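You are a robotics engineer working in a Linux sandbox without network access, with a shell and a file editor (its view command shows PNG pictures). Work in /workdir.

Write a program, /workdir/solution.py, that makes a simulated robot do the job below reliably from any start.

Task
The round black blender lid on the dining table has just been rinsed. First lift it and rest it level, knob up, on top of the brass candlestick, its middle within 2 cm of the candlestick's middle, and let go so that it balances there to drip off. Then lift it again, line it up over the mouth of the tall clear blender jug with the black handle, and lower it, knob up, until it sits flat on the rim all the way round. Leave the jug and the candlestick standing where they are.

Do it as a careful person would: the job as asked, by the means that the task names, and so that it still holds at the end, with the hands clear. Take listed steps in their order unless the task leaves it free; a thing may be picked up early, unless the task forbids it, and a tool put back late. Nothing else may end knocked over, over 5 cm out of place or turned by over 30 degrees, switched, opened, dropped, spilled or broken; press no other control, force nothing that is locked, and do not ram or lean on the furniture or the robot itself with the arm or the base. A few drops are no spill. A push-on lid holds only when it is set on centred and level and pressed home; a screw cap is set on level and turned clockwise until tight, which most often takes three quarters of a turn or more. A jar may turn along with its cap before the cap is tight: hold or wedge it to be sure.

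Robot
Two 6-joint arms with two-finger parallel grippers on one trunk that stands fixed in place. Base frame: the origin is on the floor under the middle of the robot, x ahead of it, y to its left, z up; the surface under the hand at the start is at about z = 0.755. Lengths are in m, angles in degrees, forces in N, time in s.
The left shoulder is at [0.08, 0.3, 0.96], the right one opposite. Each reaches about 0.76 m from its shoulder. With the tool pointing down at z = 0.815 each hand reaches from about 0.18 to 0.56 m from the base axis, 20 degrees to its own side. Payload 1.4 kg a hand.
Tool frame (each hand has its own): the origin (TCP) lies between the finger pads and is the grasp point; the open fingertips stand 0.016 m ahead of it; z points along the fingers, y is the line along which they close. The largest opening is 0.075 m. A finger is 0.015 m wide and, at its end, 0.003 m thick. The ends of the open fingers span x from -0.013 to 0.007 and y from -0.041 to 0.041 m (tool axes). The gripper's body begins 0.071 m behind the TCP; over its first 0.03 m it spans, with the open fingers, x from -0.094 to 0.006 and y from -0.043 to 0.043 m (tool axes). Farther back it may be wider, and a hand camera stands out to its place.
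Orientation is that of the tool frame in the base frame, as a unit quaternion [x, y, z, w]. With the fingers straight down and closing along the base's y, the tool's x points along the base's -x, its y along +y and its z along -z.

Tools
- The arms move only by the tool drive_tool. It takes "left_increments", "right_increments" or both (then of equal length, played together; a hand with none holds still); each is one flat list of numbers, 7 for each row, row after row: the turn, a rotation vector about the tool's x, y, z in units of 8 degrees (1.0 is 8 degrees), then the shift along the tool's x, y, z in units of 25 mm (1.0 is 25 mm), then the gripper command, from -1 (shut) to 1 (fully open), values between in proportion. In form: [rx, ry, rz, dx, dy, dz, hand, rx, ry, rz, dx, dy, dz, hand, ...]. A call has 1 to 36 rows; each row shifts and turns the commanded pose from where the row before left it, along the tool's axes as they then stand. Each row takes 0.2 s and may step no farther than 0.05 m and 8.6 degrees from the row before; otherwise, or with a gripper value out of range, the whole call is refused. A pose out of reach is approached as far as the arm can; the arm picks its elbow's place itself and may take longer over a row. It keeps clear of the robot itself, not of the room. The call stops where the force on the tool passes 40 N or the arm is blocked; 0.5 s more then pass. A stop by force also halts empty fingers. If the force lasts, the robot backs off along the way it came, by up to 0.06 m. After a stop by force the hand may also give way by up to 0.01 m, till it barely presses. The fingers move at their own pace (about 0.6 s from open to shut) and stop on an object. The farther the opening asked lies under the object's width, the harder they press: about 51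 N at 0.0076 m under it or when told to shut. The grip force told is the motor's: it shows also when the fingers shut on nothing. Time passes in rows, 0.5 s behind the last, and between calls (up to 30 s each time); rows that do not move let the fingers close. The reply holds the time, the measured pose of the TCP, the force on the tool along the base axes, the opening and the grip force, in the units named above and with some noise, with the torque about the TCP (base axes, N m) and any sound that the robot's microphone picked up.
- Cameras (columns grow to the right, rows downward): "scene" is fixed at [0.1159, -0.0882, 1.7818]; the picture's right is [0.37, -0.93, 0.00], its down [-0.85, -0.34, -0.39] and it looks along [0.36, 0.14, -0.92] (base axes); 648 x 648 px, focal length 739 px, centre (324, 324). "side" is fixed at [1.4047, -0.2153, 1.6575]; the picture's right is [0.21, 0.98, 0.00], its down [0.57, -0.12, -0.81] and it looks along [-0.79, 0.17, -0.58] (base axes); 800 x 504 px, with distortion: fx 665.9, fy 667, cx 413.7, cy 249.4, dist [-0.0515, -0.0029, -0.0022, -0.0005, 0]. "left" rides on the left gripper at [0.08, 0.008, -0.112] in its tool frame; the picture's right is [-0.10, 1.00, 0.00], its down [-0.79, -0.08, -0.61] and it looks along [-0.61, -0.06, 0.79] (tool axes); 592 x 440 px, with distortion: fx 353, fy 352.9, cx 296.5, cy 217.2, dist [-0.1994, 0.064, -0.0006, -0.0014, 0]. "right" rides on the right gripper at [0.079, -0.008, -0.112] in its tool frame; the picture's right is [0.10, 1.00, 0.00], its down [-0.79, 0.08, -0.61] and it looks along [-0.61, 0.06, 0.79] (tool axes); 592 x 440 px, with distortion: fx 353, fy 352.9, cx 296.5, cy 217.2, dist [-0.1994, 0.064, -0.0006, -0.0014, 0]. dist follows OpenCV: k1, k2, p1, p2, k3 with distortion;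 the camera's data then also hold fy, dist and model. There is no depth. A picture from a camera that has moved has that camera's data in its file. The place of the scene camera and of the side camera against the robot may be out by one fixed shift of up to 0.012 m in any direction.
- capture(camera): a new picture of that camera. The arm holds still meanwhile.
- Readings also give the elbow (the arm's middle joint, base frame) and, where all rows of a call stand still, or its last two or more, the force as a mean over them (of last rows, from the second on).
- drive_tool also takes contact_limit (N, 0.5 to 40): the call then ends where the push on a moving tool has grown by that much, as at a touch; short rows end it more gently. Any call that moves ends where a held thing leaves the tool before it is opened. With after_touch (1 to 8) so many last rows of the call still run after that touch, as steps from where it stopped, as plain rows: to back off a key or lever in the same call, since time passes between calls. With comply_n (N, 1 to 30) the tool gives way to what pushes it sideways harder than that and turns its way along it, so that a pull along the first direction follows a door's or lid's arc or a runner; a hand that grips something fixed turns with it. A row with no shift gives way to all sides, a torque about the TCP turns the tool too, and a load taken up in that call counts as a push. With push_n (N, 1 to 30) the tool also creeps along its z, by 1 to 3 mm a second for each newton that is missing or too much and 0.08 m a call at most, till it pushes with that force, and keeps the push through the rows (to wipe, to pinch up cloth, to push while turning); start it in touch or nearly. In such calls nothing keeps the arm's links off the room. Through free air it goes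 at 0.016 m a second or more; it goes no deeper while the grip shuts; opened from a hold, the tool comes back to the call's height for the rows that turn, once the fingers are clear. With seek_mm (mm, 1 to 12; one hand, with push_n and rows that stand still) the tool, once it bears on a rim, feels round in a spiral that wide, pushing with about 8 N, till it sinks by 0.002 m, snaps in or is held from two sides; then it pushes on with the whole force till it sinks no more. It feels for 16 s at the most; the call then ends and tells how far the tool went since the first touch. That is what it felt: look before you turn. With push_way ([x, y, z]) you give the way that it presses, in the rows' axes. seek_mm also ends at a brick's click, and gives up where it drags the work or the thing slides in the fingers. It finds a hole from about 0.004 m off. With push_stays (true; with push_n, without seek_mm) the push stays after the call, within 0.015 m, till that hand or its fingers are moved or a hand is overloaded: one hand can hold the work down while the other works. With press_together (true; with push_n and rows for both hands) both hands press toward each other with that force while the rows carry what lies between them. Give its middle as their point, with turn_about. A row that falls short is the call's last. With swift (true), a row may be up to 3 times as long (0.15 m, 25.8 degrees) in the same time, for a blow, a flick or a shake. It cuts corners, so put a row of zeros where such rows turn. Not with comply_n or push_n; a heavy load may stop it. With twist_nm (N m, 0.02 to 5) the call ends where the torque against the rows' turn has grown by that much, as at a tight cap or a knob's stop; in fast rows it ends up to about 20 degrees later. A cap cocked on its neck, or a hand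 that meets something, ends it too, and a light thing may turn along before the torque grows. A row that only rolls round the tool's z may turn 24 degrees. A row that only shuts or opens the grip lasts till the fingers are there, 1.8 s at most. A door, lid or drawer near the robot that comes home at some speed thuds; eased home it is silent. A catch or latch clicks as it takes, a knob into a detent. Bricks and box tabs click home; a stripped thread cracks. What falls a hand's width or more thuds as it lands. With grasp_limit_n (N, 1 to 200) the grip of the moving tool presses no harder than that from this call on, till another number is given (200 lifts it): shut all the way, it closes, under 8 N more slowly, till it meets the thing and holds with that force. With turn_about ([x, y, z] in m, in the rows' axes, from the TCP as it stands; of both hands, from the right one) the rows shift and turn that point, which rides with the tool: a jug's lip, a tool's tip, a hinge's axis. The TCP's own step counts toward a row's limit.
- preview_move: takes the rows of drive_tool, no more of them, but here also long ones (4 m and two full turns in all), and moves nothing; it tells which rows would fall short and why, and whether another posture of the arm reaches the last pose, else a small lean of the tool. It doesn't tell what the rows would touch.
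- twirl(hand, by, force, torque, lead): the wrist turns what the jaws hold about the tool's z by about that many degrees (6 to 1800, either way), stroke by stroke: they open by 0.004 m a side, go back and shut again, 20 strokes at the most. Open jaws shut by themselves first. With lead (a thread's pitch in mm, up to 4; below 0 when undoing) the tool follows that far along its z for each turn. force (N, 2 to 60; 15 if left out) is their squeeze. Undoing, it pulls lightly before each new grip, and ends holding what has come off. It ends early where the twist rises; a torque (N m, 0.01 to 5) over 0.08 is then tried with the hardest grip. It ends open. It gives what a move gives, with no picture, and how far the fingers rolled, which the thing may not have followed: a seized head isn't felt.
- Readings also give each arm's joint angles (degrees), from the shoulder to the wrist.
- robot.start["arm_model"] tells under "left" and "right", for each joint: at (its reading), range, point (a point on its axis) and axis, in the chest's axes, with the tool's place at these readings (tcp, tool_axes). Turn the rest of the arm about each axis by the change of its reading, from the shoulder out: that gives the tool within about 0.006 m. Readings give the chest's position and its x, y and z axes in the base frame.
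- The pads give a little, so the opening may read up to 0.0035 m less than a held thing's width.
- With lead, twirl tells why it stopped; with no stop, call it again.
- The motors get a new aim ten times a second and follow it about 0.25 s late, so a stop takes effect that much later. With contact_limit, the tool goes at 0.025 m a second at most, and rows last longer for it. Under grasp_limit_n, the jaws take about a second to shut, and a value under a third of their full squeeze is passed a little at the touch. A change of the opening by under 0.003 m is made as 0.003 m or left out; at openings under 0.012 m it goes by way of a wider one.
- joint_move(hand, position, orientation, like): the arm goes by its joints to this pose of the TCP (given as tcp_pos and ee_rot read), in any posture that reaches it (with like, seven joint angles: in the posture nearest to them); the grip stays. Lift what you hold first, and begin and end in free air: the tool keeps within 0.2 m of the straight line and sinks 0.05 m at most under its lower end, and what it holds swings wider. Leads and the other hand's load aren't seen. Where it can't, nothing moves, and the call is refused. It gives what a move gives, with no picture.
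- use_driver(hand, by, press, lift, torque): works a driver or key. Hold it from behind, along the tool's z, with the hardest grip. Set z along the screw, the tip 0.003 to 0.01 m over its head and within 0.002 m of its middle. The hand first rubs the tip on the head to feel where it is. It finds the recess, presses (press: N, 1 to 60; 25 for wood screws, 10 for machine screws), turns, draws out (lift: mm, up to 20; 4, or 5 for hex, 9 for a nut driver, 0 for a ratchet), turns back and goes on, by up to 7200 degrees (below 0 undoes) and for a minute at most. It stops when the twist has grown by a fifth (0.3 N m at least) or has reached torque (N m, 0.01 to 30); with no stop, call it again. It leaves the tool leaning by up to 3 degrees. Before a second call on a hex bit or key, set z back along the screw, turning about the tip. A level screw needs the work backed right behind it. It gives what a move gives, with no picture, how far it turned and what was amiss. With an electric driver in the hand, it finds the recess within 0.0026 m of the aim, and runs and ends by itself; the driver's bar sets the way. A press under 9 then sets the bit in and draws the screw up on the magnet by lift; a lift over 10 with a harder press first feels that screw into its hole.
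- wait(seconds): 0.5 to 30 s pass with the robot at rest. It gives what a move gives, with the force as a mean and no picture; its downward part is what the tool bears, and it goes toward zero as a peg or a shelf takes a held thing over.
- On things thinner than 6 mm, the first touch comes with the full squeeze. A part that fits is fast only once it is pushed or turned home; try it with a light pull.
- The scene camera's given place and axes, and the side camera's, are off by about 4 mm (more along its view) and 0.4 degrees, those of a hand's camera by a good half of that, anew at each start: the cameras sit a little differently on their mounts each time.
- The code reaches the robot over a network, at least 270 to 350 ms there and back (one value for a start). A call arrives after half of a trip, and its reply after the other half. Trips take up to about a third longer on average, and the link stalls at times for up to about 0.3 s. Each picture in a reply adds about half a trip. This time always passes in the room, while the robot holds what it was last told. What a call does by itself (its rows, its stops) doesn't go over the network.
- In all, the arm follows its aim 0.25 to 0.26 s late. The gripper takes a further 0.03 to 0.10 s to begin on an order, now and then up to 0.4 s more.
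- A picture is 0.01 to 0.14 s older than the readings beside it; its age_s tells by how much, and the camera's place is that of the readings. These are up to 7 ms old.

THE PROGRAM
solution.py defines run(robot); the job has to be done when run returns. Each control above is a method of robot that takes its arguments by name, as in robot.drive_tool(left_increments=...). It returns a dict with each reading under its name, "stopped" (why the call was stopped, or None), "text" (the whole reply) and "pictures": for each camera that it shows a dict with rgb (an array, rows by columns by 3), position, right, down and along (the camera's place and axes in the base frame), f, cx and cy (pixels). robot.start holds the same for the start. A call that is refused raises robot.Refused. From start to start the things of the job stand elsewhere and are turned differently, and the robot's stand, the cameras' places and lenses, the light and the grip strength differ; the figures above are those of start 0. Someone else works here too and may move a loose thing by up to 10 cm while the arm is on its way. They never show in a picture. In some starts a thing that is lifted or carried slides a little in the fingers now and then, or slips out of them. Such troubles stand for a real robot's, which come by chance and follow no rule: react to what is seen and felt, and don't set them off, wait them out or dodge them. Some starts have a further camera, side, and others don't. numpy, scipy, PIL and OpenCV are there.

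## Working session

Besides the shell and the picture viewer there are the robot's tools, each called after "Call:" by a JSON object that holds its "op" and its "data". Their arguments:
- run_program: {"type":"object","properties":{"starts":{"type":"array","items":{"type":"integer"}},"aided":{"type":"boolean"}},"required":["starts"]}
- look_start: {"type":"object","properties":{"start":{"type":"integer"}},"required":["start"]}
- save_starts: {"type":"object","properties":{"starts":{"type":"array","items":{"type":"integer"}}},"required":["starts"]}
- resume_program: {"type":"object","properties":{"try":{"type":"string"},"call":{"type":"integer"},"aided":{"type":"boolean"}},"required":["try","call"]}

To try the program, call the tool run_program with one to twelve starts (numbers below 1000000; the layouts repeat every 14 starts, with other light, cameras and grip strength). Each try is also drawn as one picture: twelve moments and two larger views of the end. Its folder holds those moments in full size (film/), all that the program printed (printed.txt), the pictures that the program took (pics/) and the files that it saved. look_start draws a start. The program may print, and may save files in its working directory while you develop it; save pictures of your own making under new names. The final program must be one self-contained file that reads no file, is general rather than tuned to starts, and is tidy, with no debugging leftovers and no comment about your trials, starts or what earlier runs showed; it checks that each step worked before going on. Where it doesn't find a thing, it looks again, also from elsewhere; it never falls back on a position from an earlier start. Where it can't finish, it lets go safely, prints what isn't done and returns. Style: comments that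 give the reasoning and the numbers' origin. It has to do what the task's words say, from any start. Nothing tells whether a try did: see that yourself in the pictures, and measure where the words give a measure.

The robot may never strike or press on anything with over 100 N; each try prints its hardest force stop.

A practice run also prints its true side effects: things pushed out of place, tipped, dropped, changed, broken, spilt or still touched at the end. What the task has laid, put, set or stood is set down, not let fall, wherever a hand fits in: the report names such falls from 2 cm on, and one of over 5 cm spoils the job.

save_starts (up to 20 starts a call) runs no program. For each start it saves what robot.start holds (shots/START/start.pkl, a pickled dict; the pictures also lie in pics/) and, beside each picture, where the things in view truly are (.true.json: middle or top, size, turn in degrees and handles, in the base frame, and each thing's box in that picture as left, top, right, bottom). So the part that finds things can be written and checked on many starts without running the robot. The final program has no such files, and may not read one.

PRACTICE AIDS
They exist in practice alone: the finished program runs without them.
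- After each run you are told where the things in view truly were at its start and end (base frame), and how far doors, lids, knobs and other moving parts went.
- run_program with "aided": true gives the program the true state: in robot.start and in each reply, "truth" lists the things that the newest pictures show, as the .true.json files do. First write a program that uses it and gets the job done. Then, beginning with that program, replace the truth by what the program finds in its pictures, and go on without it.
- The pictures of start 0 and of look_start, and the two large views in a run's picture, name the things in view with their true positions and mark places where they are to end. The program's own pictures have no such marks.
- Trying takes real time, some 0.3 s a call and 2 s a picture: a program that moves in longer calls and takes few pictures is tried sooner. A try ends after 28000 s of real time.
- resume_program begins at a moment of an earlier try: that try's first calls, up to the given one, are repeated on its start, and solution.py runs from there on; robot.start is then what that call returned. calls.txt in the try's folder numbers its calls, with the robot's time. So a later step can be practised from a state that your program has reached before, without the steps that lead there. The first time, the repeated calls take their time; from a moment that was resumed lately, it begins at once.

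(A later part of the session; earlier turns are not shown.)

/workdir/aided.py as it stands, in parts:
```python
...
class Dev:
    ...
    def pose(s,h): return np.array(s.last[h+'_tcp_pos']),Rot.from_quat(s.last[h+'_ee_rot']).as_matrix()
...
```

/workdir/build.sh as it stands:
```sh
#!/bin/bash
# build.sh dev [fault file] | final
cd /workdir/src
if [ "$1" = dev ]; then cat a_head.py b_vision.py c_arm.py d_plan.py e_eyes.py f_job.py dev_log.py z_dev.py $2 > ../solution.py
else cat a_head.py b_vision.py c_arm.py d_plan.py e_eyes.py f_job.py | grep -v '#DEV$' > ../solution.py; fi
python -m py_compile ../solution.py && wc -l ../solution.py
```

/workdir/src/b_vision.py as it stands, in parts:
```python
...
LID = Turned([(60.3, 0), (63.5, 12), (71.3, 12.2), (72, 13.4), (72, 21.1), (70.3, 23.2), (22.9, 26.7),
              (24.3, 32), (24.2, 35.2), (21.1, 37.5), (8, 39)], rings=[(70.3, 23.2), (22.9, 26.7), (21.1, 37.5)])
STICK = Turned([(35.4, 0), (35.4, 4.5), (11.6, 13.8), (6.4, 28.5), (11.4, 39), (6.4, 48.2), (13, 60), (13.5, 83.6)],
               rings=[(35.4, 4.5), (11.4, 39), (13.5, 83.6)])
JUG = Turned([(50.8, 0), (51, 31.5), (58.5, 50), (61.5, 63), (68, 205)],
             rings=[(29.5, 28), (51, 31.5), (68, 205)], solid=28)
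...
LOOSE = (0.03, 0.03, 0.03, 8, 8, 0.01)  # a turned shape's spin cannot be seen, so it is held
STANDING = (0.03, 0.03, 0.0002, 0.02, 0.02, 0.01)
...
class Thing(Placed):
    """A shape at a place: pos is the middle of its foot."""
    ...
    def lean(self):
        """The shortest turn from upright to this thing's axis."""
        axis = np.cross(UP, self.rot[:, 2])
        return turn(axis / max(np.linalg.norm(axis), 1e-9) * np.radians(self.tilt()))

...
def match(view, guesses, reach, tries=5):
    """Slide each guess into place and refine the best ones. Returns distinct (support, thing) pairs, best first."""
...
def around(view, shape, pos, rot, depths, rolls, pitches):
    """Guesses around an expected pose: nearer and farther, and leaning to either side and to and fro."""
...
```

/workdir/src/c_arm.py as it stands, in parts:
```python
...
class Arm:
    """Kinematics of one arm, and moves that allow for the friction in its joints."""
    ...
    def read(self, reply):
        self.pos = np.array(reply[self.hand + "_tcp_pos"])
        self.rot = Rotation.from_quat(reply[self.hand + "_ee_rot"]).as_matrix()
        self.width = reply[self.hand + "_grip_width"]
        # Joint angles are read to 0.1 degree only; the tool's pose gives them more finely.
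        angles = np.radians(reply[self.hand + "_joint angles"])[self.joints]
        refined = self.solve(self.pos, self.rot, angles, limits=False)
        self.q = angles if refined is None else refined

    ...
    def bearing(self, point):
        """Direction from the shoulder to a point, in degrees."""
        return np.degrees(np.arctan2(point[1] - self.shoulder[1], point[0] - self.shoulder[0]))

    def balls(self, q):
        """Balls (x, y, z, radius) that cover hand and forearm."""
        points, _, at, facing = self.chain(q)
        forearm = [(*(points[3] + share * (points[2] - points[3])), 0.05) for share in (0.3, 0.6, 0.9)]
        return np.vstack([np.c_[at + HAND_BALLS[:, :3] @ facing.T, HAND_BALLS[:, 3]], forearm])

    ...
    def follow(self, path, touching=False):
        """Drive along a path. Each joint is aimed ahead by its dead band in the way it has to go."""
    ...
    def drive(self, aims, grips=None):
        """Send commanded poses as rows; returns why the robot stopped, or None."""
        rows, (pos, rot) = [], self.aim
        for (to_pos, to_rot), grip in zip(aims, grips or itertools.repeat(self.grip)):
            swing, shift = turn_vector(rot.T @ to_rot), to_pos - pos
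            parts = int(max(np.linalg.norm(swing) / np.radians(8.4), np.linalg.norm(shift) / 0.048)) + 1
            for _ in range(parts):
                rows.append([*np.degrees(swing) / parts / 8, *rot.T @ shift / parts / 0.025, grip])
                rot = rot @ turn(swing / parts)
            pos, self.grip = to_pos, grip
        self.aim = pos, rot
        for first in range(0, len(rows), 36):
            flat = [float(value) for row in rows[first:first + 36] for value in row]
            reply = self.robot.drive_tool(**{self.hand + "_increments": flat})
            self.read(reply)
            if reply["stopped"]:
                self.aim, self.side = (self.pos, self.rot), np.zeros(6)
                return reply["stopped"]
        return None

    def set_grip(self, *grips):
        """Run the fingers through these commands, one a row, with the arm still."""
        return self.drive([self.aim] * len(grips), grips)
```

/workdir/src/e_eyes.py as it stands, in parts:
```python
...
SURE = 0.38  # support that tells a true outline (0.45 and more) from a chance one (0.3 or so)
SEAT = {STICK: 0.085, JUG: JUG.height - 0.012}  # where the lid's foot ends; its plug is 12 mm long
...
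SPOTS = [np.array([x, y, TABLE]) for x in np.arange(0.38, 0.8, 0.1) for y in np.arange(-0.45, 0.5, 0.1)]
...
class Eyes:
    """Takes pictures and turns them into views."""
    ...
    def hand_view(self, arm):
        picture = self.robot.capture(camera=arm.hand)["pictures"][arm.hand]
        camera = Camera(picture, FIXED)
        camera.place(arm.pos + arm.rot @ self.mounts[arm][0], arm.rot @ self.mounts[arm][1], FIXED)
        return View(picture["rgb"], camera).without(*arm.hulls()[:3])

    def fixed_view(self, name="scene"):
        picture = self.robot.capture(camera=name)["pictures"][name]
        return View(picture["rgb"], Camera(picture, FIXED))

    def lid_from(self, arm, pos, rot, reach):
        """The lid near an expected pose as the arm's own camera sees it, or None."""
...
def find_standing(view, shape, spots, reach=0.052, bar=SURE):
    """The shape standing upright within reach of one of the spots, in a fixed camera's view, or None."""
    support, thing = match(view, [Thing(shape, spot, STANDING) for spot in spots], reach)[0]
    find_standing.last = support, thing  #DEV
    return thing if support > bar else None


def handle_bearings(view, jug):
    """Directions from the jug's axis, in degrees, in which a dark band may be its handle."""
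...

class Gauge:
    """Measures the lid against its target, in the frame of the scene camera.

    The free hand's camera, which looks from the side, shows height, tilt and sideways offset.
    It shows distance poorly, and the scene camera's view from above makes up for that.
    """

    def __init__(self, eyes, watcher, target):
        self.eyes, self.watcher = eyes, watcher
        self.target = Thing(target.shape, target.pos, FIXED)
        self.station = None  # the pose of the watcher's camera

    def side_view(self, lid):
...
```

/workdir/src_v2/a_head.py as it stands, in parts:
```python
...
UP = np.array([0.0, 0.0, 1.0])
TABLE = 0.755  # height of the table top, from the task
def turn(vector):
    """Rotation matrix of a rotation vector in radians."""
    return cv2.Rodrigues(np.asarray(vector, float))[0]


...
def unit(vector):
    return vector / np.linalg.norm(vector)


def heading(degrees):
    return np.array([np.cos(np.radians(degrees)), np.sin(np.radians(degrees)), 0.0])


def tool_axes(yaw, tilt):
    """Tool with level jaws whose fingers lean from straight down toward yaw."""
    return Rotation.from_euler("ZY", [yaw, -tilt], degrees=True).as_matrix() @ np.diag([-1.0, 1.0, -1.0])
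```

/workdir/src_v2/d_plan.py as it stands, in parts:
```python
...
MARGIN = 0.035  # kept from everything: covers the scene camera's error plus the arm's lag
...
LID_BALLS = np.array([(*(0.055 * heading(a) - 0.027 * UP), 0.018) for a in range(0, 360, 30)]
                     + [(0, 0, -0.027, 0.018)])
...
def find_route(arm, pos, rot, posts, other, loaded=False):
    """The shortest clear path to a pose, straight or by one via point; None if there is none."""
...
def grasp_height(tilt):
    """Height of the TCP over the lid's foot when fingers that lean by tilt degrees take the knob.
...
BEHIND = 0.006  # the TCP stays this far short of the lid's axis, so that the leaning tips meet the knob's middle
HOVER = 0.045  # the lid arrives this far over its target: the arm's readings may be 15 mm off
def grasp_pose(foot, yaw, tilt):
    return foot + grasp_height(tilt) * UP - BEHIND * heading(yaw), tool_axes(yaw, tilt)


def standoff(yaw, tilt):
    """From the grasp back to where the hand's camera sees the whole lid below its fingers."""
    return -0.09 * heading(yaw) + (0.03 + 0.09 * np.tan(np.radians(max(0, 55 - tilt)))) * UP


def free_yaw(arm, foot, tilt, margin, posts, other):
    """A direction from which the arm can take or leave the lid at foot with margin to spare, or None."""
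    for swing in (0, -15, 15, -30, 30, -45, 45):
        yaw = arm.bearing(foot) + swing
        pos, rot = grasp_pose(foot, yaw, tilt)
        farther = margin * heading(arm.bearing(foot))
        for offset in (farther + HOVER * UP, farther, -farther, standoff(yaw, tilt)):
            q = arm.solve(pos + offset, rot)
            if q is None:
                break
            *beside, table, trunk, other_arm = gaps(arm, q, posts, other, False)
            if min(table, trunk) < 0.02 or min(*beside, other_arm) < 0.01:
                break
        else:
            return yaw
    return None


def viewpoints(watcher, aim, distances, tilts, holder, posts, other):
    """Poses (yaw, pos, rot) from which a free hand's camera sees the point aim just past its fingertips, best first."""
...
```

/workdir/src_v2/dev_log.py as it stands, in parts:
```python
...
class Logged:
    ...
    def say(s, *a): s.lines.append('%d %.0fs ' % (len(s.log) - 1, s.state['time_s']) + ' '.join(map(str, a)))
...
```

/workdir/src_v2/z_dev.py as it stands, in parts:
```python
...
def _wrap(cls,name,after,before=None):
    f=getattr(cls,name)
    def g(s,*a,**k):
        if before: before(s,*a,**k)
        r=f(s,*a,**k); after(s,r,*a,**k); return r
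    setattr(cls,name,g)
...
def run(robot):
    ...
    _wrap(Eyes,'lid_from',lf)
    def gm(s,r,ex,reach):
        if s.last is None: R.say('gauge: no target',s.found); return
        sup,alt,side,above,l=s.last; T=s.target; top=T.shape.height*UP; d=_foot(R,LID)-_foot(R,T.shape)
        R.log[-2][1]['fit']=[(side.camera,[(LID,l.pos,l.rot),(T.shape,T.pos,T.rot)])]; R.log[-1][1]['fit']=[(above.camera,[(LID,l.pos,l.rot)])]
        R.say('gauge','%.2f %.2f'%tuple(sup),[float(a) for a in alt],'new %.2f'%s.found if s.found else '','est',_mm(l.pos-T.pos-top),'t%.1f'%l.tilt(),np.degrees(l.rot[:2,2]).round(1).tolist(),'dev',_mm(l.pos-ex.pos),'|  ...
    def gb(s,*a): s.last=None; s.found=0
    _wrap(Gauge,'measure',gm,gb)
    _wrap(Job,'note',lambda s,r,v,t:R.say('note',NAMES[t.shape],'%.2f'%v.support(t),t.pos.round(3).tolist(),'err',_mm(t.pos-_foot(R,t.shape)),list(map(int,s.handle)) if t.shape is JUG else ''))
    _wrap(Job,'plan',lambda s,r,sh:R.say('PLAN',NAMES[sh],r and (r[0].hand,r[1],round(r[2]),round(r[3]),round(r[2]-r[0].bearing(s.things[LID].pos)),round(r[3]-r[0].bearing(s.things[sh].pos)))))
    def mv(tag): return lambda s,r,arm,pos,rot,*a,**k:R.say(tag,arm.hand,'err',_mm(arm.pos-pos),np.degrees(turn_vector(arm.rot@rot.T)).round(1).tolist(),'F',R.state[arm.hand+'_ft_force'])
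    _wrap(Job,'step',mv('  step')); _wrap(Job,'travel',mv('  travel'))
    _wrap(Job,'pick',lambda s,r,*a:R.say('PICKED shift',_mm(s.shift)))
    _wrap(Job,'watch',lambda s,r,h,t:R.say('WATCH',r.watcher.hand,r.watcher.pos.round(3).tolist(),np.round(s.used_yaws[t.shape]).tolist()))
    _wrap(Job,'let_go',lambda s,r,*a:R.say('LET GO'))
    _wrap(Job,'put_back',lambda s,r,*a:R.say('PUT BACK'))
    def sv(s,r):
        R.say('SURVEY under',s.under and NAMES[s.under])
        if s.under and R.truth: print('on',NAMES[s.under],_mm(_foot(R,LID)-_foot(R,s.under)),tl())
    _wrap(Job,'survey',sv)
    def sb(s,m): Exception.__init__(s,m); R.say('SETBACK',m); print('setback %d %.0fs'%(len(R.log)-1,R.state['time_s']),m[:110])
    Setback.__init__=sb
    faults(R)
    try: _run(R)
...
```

```bash
cd /workdir && export OMP_NUM_THREADS=1 && cat > src/f_job.py <<'E'


# ---------------------------------------------------------------- the job

NAMES = {LID: "lid", STICK: "candlestick", JUG: "jug"}
# Per target: the height to look at, the camera's distances and the hand's tilts that show lid and target whole.
WATCH = {STICK: (0.895, (0.30, 0.34, 0.38), (45, 35)), JUG: (0.93, (0.36, 0.40, 0.44), (38, 46, 30))}
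LOW = 0.008  # the lid is lined up this far over its target
# Where the lid may be laid down to change hands: in front of the robot, well in from the table's edge.
MIDWAY = [np.array([x, y, TABLE]) for x in (0.45, 0.50, 0.55) for y in np.arange(-0.2, 0.21, 0.04)]


class Setback(Exception):
    """A step did not work. The job goes on from a new look at the table."""


class Job:
    """Carries the lid from wherever it is found to its next place, until it sits on the jug."""

    def __init__(self, robot):
        self.robot = robot
        self.arms = [Arm(robot, "left"), Arm(robot, "right")]
        self.eyes = Eyes(robot, self.arms)
        self.things = {}  # where each shape was last seen, in the scene camera's frame
        self.handle = []  # the directions in which the jug's handle may point
        self.under = None  # the shape that the lid rests on; None for the table
        self.shift = np.zeros(3)  # from the scene camera's frame to the arms' readings, learnt at each grasp
        self.reaching = None  # the arm whose fingers are at the lid
        self.taken = None  # while the lid is held: where it lay, by that arm's readings
        self.in_hand = None  # and its pose in the tool frame
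        self.used_yaws = {STICK: [], JUG: []}  # directions from which a line-up was watched before
        self.dripped = self.seated = False
        self.problem = "the lid does not stay where it is put"

    def run(self):
        """Two carries do the job; up to twelve are begun. The last rounds only clear the hands and look."""
        for begun in range(15):
            try:
                self.clear_hands()
                self.survey()
                self.dripped |= self.rests_on(STICK, 0.02)
                self.seated &= self.rests_on(JUG, 0.012)
                if self.seated or begun >= 12:
                    return
                self.move_lid()
            except (Setback, self.robot.Refused) as setback:
                self.problem = str(setback)

    # ------------------------------------------------------------ where things are

    def survey(self):
        """Find the lid, on the table or on top of one of the other two, and then those."""
        view = self.eyes.fixed_view()
        tops = {shape: self.things[shape].pos + SEAT[shape] * UP for shape in SEAT if shape in self.things}
        lid = self.locate(view, LID, SPOTS + list(tops.values()))
        self.under = next((shape for shape, top in tops.items() if abs(lid.pos[2] - top[2]) < 0.01), None)
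        for shape in SEAT:
            if shape is not self.under:  # the lid hides what it rests on
                self.locate(view, shape, SPOTS)

    def rests_on(self, shape, within):
        return self.under is shape and np.linalg.norm((self.things[LID].pos - self.things[shape].pos)[:2]) < within

    def locate(self, view, shape, spots):
        thing = find_standing(view, shape, spots)
        if thing is None:
            for rough in self.look_elsewhere(shape, spots):
                # Seen from elsewhere, a fainter outline at that spot will do; the lid is seen again up close anyway.
                view = self.eyes.fixed_view()
                thing = find_standing(view, shape, [rough], 0.06, 0.28)
                if thing is None and shape is LID:
                    thing = Thing(LID, rough, STANDING)
                if thing:
                    break
            else:
                raise Setback(f"the {NAMES[shape]} is not to be seen")
        self.note(view, thing)
        return thing

    def note(self, view, thing):
        self.things[thing.shape] = thing
        if thing.shape is JUG:
            self.handle = handle_bearings(view, thing)

    def look_elsewhere(self, shape, spots):
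        """Yield rough places of a thing as the side camera, if there is one, and the raised hands see it."""
        if "side" in self.robot.start["pictures"]:
            thing = find_standing(self.eyes.fixed_view("side"), shape, spots)
            if thing:
                yield thing.pos
        for arm in self.arms:
            pos = np.array([0.30, 0.6 * arm.shoulder[1], 1.10])  # 0.1 m over the jug with its lid
            self.travel(arm, pos, tool_axes(arm.bearing([0.6, pos[1] / 2]), 15))
            view = self.eyes.hand_view(arm)
            self.rest(arm)
            guesses = [guess for spot in spots for guess in around(view, shape, spot, np.eye(3), (-0.05, 0, 0.05), [0], [0])]
            support, thing = match(view, guesses, 0.06, 12)[0]
            if support > SURE:
                rough = view.camera.pos + thing.lean().T @ (thing.pos - view.camera.pos)
                yield np.r_[rough[:2], min(spots, key=lambda spot: np.linalg.norm(spot - rough))[2]]

    def look_again(self, shapes):
        """Update the places of those shapes that the scene camera now finds elsewhere. Returns whether there were any."""
        view, moved = self.eyes.fixed_view(), False
        for shape in shapes:
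            old = self.things[shape]
            spots = [old.pos + [x, y, 0] for x, y in itertools.product((-0.08, 0, 0.08), repeat=2)]
            # An arm may hide the thing now, so only a clear sight of it elsewhere counts.
            new = shape is not self.under and find_standing(view, shape, spots, 0.042, max(0.45, view.support(old)))
            if new and np.linalg.norm(new.pos - old.pos) > 0.005:
                self.note(view, new)
                moved = True
        return moved

    def posts(self, with_lid=True):
        """Upright cylinders (x, y, radius, top) round the things that stand about, in the arms' frame."""
        posts = [(*thing.pos[:2], shape.radius, thing.pos[2] + shape.height) for shape, thing in self.things.items()
                 if shape is not LID or (with_lid and not self.taken)]
        posts += [(*(self.things[JUG].pos + 0.098 * heading(bearing))[:2], 0.025, TABLE + 0.19) for bearing in self.handle]
        return np.reshape(posts, (-1, 4)) + [*self.shift[:2], 0, 0]

    # ------------------------------------------------------------ moves

    def other(self, arm):
        return self.arms[arm is self.arms[0]]

    def other_balls(self, arm):
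        """Balls that cover the other arm, and the lid if that holds it."""
        other = self.other(arm)
        lid = [LID_BALLS + [*other.pos, 0]] if self.taken and other is self.reaching else []
        return np.vstack([other.balls(other.q), *lid])

    def route(self, arm, pos, rot):
        return find_route(arm, pos, rot, self.posts(), self.other_balls(arm), bool(self.taken) and arm is self.reaching)

    def travel(self, arm, pos, rot):
        """Go to a pose round whatever is in the way."""
        self.go(arm, self.route(arm, pos, rot))

    def step(self, arm, *poses, touching=False):
        """Go a short way through these poses, straight and slowly."""
        self.go(arm, arm.path(poses, 0.012), touching)

    @staticmethod
    def go(arm, path, touching=False):
        if path is None:
            raise Setback(f"the {arm.hand} arm has no clear way")
        stopped = arm.follow(path, touching)
        if stopped:
            raise Setback(stopped)

    def rise(self, arm, height):
        """Go straight up by height, or as much of it as is within reach."""
        paths = (arm.path([(arm.pos + share * height * UP, arm.rot)], 0.012) for share in (1, 0.6, 0.3, 0))
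        self.go(arm, next(filter(None, paths), None))

    def rest(self, arm):
        """Put an arm beside the table's near corner, where it hides nothing from the scene camera."""
        pos = np.array([0.27, 0.45 * np.sign(arm.shoulder[1]), 0.98])
        if np.linalg.norm(arm.pos - pos) > 0.03:
            self.travel(arm, pos, tool_axes(arm.bearing(pos), 30))

    def clear_hands(self):
        """Bring both hands to rest, empty. A lid that is still held goes back to where it was taken."""
        arm = self.reaching or self.arms[0]
        self.rest(self.other(arm))
        if self.taken and arm.grips_knob():
            self.rise(arm, 0.04)
            self.lay(arm, self.taken.pos, self.taken.rot, 0.002)
        if self.reaching:
            self.let_go(arm)
        self.rest(arm)

    # ------------------------------------------------------------ choosing the next carry

    def move_lid(self):
        """Take the lid to the first of its next places that one arm can take it to."""
        for shape, foot in self.next_places():
            plan = self.plan(self.things[LID].pos, foot)
            if plan:
                break
        else:
            raise Setback("no arm reaches both the lid and its next place")
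        arm, tilt, take_yaw, leave_yaw = plan
        self.pick(arm, take_yaw, tilt)
        self.look_again(SEAT)
        rot = turn(np.radians(leave_yaw - take_yaw) * UP) @ self.taken.rot
        if shape is None:
            self.lay(arm, foot + self.shift, rot, 0.006)
            self.let_go(arm)
        else:
            gauge = self.set_down(arm, self.things[shape], rot)
            self.let_go(arm)
            self.seated = shape is JUG and self.sits_flat(arm, gauge)

    def next_places(self):
        """Yield (what it would rest on, place of its foot): the lid's goal, then places on the way there.

        A far jug is reached only with fingers so flat that they cannot take the lid from the table;
        a lid that has fallen back there then goes by way of the candlestick again.
        """
        jug, stick = (self.things[shape].pos + shape.height * UP for shape in (JUG, STICK))
        if self.dripped:
            yield JUG, jug
        if not (self.dripped and self.under is STICK):
            yield STICK, stick
        posts = self.posts(with_lid=False)
        for spot in sorted(MIDWAY, key=lambda spot: np.linalg.norm(spot - stick)):
            room = np.linalg.norm(posts[:, :2] - (spot + self.shift)[:2], axis=1) - posts[:, 2] - LID.radius
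            if self.under is None and room.min() > MARGIN and self.plan(spot, stick):
                yield None, spot

    def plan(self, start, end):
        """An arm, its tilt and its directions at both ends for a carry of the lid; None if nothing fits.

        The tilt has to be the same at both ends to keep the lid level. More tilt gives more reach,
        but brings the hand's camera nearer to the table.
        """
        arms, posts = sorted(self.arms, key=lambda arm: np.linalg.norm(start - arm.shoulder)), self.posts(with_lid=False)
        for margin, tilt, arm in itertools.product((0.03, 0.02, 0.01), range(38, 76, 3), arms):
            take_yaw, leave_yaw = (free_yaw(arm, foot + self.shift, tilt, margin, posts, self.other_balls(arm))
                                   for foot in (start, end))
            if None not in (take_yaw, leave_yaw):
                return arm, tilt, take_yaw, leave_yaw
        return None

    # ------------------------------------------------------------ taking the lid and leaving it

    def pick(self, arm, yaw, tilt):
        """Grip the lid by its knob and lift it."""
        foot = self.things[LID].pos + self.shift
        pos, rot = grasp_pose(foot, yaw, tilt)
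        self.travel(arm, pos + standoff(yaw, tilt), rot)
        if self.look_again(NAMES):
            raise Setback("things keep being moved")
        self.reaching = arm
        lid = self.home_in(arm, foot)
        if np.linalg.norm(lid.pos - self.things[LID].pos) < 0.04:  # any more, and it has been moved
            self.shift = lid.pos - self.things[LID].pos
        self.taken, self.in_hand = lid, arm.to_tool(lid)
        arm.set_grip(0.6, 0.4, 0.2, -1)  # slowly up to the knob, then the full squeeze
        if not arm.grips_knob():
            raise Setback("the fingers missed the knob")
        self.rise(arm, 0.04)
        self.check_hold(arm)

    def home_in(self, arm, foot):
        """Steer the open fingers round the knob by the hand's own camera. Returns the lid as it then sees it."""
        lid = self.eyes.lid_from(arm, foot, np.eye(3), 0.05)
        for _ in range(9):
            if lid is None:
                raise Setback("the lid is not where it was seen")
            # The wrist's play turns all that its camera sees. The lid lies level, so its lean tells by how much.
            up, righting = lid.rot[:, 2], lid.lean().T
            ahead = unit(np.cross(arm.rot[:, 1], up))
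            height = grasp_height(np.degrees(np.arccos(-arm.rot[:, 2] @ up)))
            way = righting @ (lid.pos + height * up - BEHIND * ahead - arm.pos)
            aside, above = np.linalg.norm(way[:2]), -way[2]
            if aside < 0.003 and -0.0025 < above < 0.003:
                return lid
            # Down by stages: 30 mm up the fingertips clear the knob, 10 mm up they are level with its top.
            stage = 0.03 if aside > 0.008 or above > 0.045 else 0.01 if aside > 0.003 or above > 0.018 else 0
            if stage:  # still in free air: set the jaws level with the lid
                rot = turn(-np.clip(arm.rot[:, 1] @ up, -0.1, 0.1) * ahead) @ arm.rot
            way += stage * UP
            self.step(arm, (arm.pos + way, rot if stage else arm.rot), touching=not stage)
            lid = self.eyes.lid_from(arm, lid.pos + way - lid.lean() @ way, lid.rot, 0.018)
        raise Setback("the fingers do not settle round the knob")

    def held(self, arm):
        """The held lid's place and axes by the arm's readings."""
        return arm.pos + arm.rot @ self.in_hand[0], arm.rot @ self.in_hand[1]

    def tool_for(self, pos, rot):
        """The tool's pose that gives the held lid this place and these axes."""
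        rot = rot @ self.in_hand[1].T
        return pos - rot @ self.in_hand[0], rot

    def check_hold(self, arm):
        """See that the lid is in the fingers, and how it lies there now: it may have slid."""
        lid = self.eyes.lid_from(arm, *self.held(arm), 0.015)
        if lid is None:
            raise Setback("the lid slipped in the fingers")
        self.in_hand = arm.to_tool(lid)

    def lay(self, arm, pos, rot, deeper):
        """Set the lid down by the arm's readings alone, aiming deeper by as much as they may be off."""
        self.travel(arm, *self.tool_for(pos + HOVER * UP, rot))
        for height in (0.025, 0.012):
            self.step(arm, self.tool_for(pos + height * UP, rot))
        self.step(arm, self.tool_for(pos - deeper * UP, rot), touching=True)
        self.step(arm, (arm.pos, arm.rot), touching=True)  # aim where the hand has got to, so that it stops pressing

    def let_go(self, arm):
        """Open the fingers slowly, lift them off the knob and draw them back."""
        if self.taken:
            self.things[LID] = Thing(LID, self.held(arm)[0] - self.shift, STANDING)
            arm.set_grip(0.2, 0.4, 0.6, 0.8, 1, 1)
        self.taken = self.reaching = None
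        self.rise(arm, 0.028)
        path = self.route(arm, arm.pos + 0.015 * UP - 0.1 * unit(arm.rot[:, 2] * [1, 1, 0]), arm.rot)
        if path:
            self.go(arm, path)

    # ------------------------------------------------------------ setting the lid on its target

    def set_down(self, arm, target, rot):
        """Carry the lid over its target and lower it home under the free hand's eye. Returns the gauge."""
        aim, gauge = target.pos + target.shape.height * UP, None
        self.travel(arm, *self.tool_for(aim + self.shift + HOVER * UP, rot))
        for _ in range(5):
            gauge = gauge or self.watch(arm, target)
            self.check_hold(arm)
            lid = self.line_up(arm, gauge, aim)
            lid = lid and self.lower(arm, gauge, lid, aim)
            if lid and gauge.is_home(lid):
                return gauge
            if lid is None:
                gauge = None
            elif lid.tilt() > 2:  # the plug has caught on the rim, and leans away from where it did
                aim = aim + 0.003 * unit(lid.rot[:, 2] * [1, 1, 0])
            self.rise(arm, aim[2] + HOVER + self.shift[2] - self.held(arm)[0][2])
        raise Setback(f"the lid does not go home on the {NAMES[target.shape]}")

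    def watch(self, holder, target):
        """Bring the free hand to where it sees lid and target from the side, by choice from a new direction."""
        watcher, (height, distances, tilts) = self.other(holder), WATCH[target.shape]
        aim, used = np.r_[(target.pos + self.shift)[:2], height], self.used_yaws[target.shape]
        poses = viewpoints(watcher, aim, distances, tilts, holder, self.posts(), self.other_balls(watcher))
        poses.sort(key=lambda pose: sum(abs(pose[0] - yaw) < 15 for yaw in used))
        for yaw, pos, rot in poses[:8]:
            path = self.route(watcher, pos, rot)
            if path:
                used.append(yaw)
                self.go(watcher, path)
                return Gauge(self.eyes, watcher, target)
        raise Setback(f"the free hand cannot get a view of the {NAMES[target.shape]}")

    def measure(self, arm, gauge, expected, reach=0.014):
        """The held lid as the gauge finds it, or None."""
        held = self.held(arm)[0]
        lid = gauge.measure(expected, reach, held - expected.pos)
        if lid:
            self.shift = held - lid.pos
        return lid

    def line_up(self, arm, gauge, aim):
        """Bring the lid level and just over the point aim. Returns it as last measured, or None if sight is lost."""
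        lid = self.measure(arm, gauge, Thing(LID, aim + HOVER * UP, LOOSE), 0.03)
        for done in range(12):
            if lid is None:
                break
            aside, gap = np.linalg.norm((lid.pos - aim)[:2]), lid.pos[2] - aim[2]
            # The plug has 4 mm of play in the mouth; the arm's smallest steps scatter by about 1 mm.
            if gap < LOW + 0.004 and aside < 0.001 + 0.0002 * done and lid.tilt() < 1.5 + 0.15 * done:
                return lid
            goal = aim + max(LOW if aside < 0.006 and lid.tilt() < 4 else 0.02, gap - 0.02) * UP
            righting = lid.lean().T if lid.tilt() > 1 else np.eye(3)
            pos, rot = self.tool_for(goal + self.shift, righting @ self.held(arm)[1])
            # Each move ends going down, so that friction holds the joints back the same way every time.
            self.step(arm, (np.r_[pos[:2], max(arm.pos[2], pos[2] + 0.012)], rot), (pos, rot))
            lid = self.measure(arm, gauge, Thing(LID, self.held(arm)[0] - self.shift, LOOSE, righting @ lid.rot))
        return None

    def lower(self, arm, gauge, lid, aim):
        """Lower the lid until it bears on something. Returns it as last measured, or None if sight is lost."""
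        for _ in range(4):
            # The last step aims 2 mm too deep; the soft arm then just hands the weight over.
            due = max(gauge.seat[2] - 0.002, lid.pos[2] - 0.015)
            self.step(arm, self.tool_for(np.r_[aim[:2], due] + self.shift, self.held(arm)[1]), touching=True)
            expected = np.maximum(self.held(arm)[0] - self.shift, gauge.seat * UP - [1, 1, 0])
            lid = self.measure(arm, gauge, Thing(LID, expected, LOOSE, lid.rot))
            if lid is None or (due < gauge.seat[2] and gauge.is_home(lid)) or highest(lid) > due + 0.008:
                break
        return lid

    def sits_flat(self, arm, gauge):
        """Whether the lid lies level on the jug. With its plug caught on the rim it leans by 5 degrees (12 mm in 130)."""
        for again in range(3):
            if again:
                gauge = self.watch(arm, gauge.target)
            lid = gauge.measure(Thing(LID, gauge.seat, LOOSE), 0.014, self.shift)
            if lid:
                return lid.tilt() < 3
        return False


def run(robot):
    job = Job(robot)
    job.run()
    if not job.seated:
        missing = "seated on the jug" if job.dripped else "rested on the candlestick or seated on the jug"
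        print(f"Not done: the lid has not been {missing} ({job.problem}).")
E
python - <<'E'
def sub(f,a,b):
    s=open(f).read(); assert s.count(a)==1,(f,a,s.count(a)); open(f,'w').write(s.replace(a,b))
C='src/c_arm.py'
sub(C,'''        self.width = reply[self.hand + "_grip_width"]
''','''        self.width, self.squeeze = reply[self.hand + "_grip_width"], reply[self.hand + "_finger_force"]
''')
sub(C,'''    def balls(self, q):''','''    def to_tool(self, thing):
        """A thing's place and axes in the tool frame."""
        return self.rot.T @ (thing.pos - self.pos), self.rot.T @ thing.rot

    def balls(self, q):''')
sub(C,'''        self.aim = pos, rot
        for first''','''        for first''')
sub(C,'''                return reply["stopped"]
        return None
''','''                return reply["stopped"]
        self.aim = pos, rot
        return None
''')
sub(C,'''        return self.drive([self.aim] * len(grips), grips)
''','''        self.drive([self.aim] * len(grips), grips)

    def grips_knob(self):
        """Shut the fingers, and tell whether they press on something as wide as the knob (49 mm)."""
        self.set_grip(-1)
        return 0.04 < self.width < 0.06 and self.squeeze > 10
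''')
D='src/d_plan.py'
sub(D,'''    for swing in (0, -15, 15, -30, 30, -45, 45):
''','''    posts = posts[np.linalg.norm(posts[:, :2] - foot[:2], axis=1) > 0.03]  # not what the lid rests on
    for swing in (0, -15, 15, -30, 30, -45, 45):
''')
E_='src/e_eyes.py'
sub(E_,'''        self.station = None  # the pose of the watcher's camera
''','''        self.seat = target.pos + SEAT[target.shape] * UP
        self.station = None  # the pose of the watcher's camera

    def is_home(self, lid):
        """Whether the plug is down all round. Heights are measured to some 4 mm; on the jug's rim it is 12 mm up."""
        return highest(lid) < self.seat[2] + 0.007
''')
sub(E_,'''class Gauge:''','''def highest(lid):
    """Height of the highest point on the lower edge of the lid's plug."""
    return lid.pos[2] + LID.profile[1, 0] * np.sin(np.radians(lid.tilt()))


class Gauge:''')
Z='src/z_dev.py'
sub(Z,'def gm(s,r,ex,reach):','def gm(s,r,ex,reach,shift):')
sub(Z,'''lambda s,r,sh:R.say('PLAN',NAMES[sh],r and (r[0].hand,r[1],round(r[2]),round(r[3]),round(r[2]-r[0].bearing(s.things[LID].pos)),round(r[3]-r[0].bearing(s.things[sh].pos)))))''','''lambda s,r,a,b:R.say('PLAN',a.round(2).tolist(),b.round(2).tolist(),r and (r[0].hand,r[1],round(r[2]),round(r[3]),round(r[2]-r[0].bearing(a)),round(r[3]-r[0].bearing(b)))))''')
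sub(Z,'''_wrap(Job,'step',mv('  step'));''','''_wrap(Job,'step',lambda s,r,arm,*P,**k:mv('  step')(s,r,arm,*P[-1]));''')
sub(Z,"_wrap(Job,'put_back',lambda s,r,*a:R.say('PUT BACK'))","_wrap(Job,'lay',lambda s,r,*a:R.say('LAID'))")
E
./build.sh dev
```

```text
1259 ../solution.py
```

```bash
cd /workdir && python - <<'E'
def sub(f,a,b):
    s=open(f).read(); assert s.count(a)==1,(f,a,s.count(a)); open(f,'w').write(s.replace(a,b))
sub('src/f_job.py','''            expected = np.maximum(self.held(arm)[0] - self.shift, gauge.seat * UP - [1, 1, 0])
            lid = self.measure(arm, gauge, Thing(LID, expected, LOOSE, lid.rot))
''','''            lid = self.measure(arm, gauge, Thing(LID, self.held(arm)[0] - self.shift, LOOSE, lid.rot))
''')
E
./build.sh dev
```

```text
1258 ../solution.py
```

Call:
{"op": "run_program", "data": {"starts": [2,0,6,8], "aided": true}}

```text
start 2: the program ran to its end; ended at 148 s after 82 calls; force stops 0; side effects: none; picture: runs/009_start2/film.png
truly, at the start (base frame, m): blender lid middle [0.592, -0.093, 0.774], turned 82.0 degrees; brass candlestick middle [0.419, 0.141, 0.797], turned 63.0 degrees; blender jug middle [0.608, 0.132, 0.858], turned 132.0 degrees
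truly, at the end (base frame, m): blender lid middle [0.626, 0.115, 0.967], turned 134.0 degrees; brass candlestick middle [0.419, 0.141, 0.797], turned 63.0 degrees; blender jug middle [0.608, 0.132, 0.858], turned 132.0 degrees
on candlestick [2.0, 1.0, 84.5] 0
on jug [1.9, 0.8, 192.5] 0

start 0: the program ran to its end; ended at 201 s after 101 calls; force stops 0; side effects: none; picture: runs/009_start0/film.png
truly, at the start (base frame, m): blender lid middle [0.513, -0.194, 0.774], turned 35.0 degrees; brass candlestick middle [0.457, 0.251, 0.797], turned -169.0 degrees; blender jug middle [0.55, 0.035, 0.858], turned -66.0 degrees
truly, at the end (base frame, m): blender lid middle [0.543, 0.059, 0.967], turned 31.0 degrees; brass candlestick middle [0.457, 0.251, 0.797], turned -169.0 degrees; blender jug middle [0.55, 0.035, 0.858], turned -66.0 degrees
setback 16 33s the lid slipped in the fingers
on candlestick [2.0, 2.0, 84.5] 0
on jug [2.8, 2.1, 192.5] 0

start 6: the program ran to its end; ended at 204 s after 117 calls; force stops 0; side effects: none; picture: runs/009_start6/film.png
truly, at the start (base frame, m): blender lid middle [0.553, -0.204, 0.774], turned 74.0 degrees; brass candlestick middle [0.432, 0.133, 0.797], turned -113.0 degrees; blender jug middle [0.606, -0.002, 0.858], turned -8.0 degrees
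truly, at the end (base frame, m): blender lid middle [0.583, 0.001, 0.967], turned 106.0 degrees; brass candlestick middle [0.432, 0.133, 0.797], turned -113.0 degrees; blender jug middle [0.606, -0.002, 0.858], turned -8.0 degrees
on candlestick [1.0, -1.0, 84.5] 0
setback 60 105s the fingers do not settle round the knob
on candlestick [1.0, -1.0, 84.5] 0
on jug [0.8, -0.3, 192.5] 0

start 8: the program ran to its end; ended at 339 s after 218 calls; force stops 0; side effects: none; picture: runs/009_start8/film.png
truly, at the start (base frame, m): blender lid middle [0.526, -0.226, 0.774], turned -102.0 degrees; brass candlestick middle [0.393, 0.086, 0.797], turned 155.0 degrees; blender jug middle [0.598, 0.084, 0.858], turned 173.0 degrees; sparkling water jug middle [0.837, 0.21, 0.82], turned 30.0 degrees
truly, at the end (base frame, m): blender lid middle [0.627, 0.082, 0.967], turned -33.0 degrees; brass candlestick middle [0.393, 0.086, 0.797], turned 155.0 degrees; blender jug middle [0.598, 0.084, 0.858], turned 173.0 degrees
on candlestick [1.0, 0.0, 84.5] 0
setback 166 239s the lid does not go home on the jug
on candlestick [4.0, -1.0, 84.5] 0
on jug [5.2, 0.9, 192.5] 0
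```

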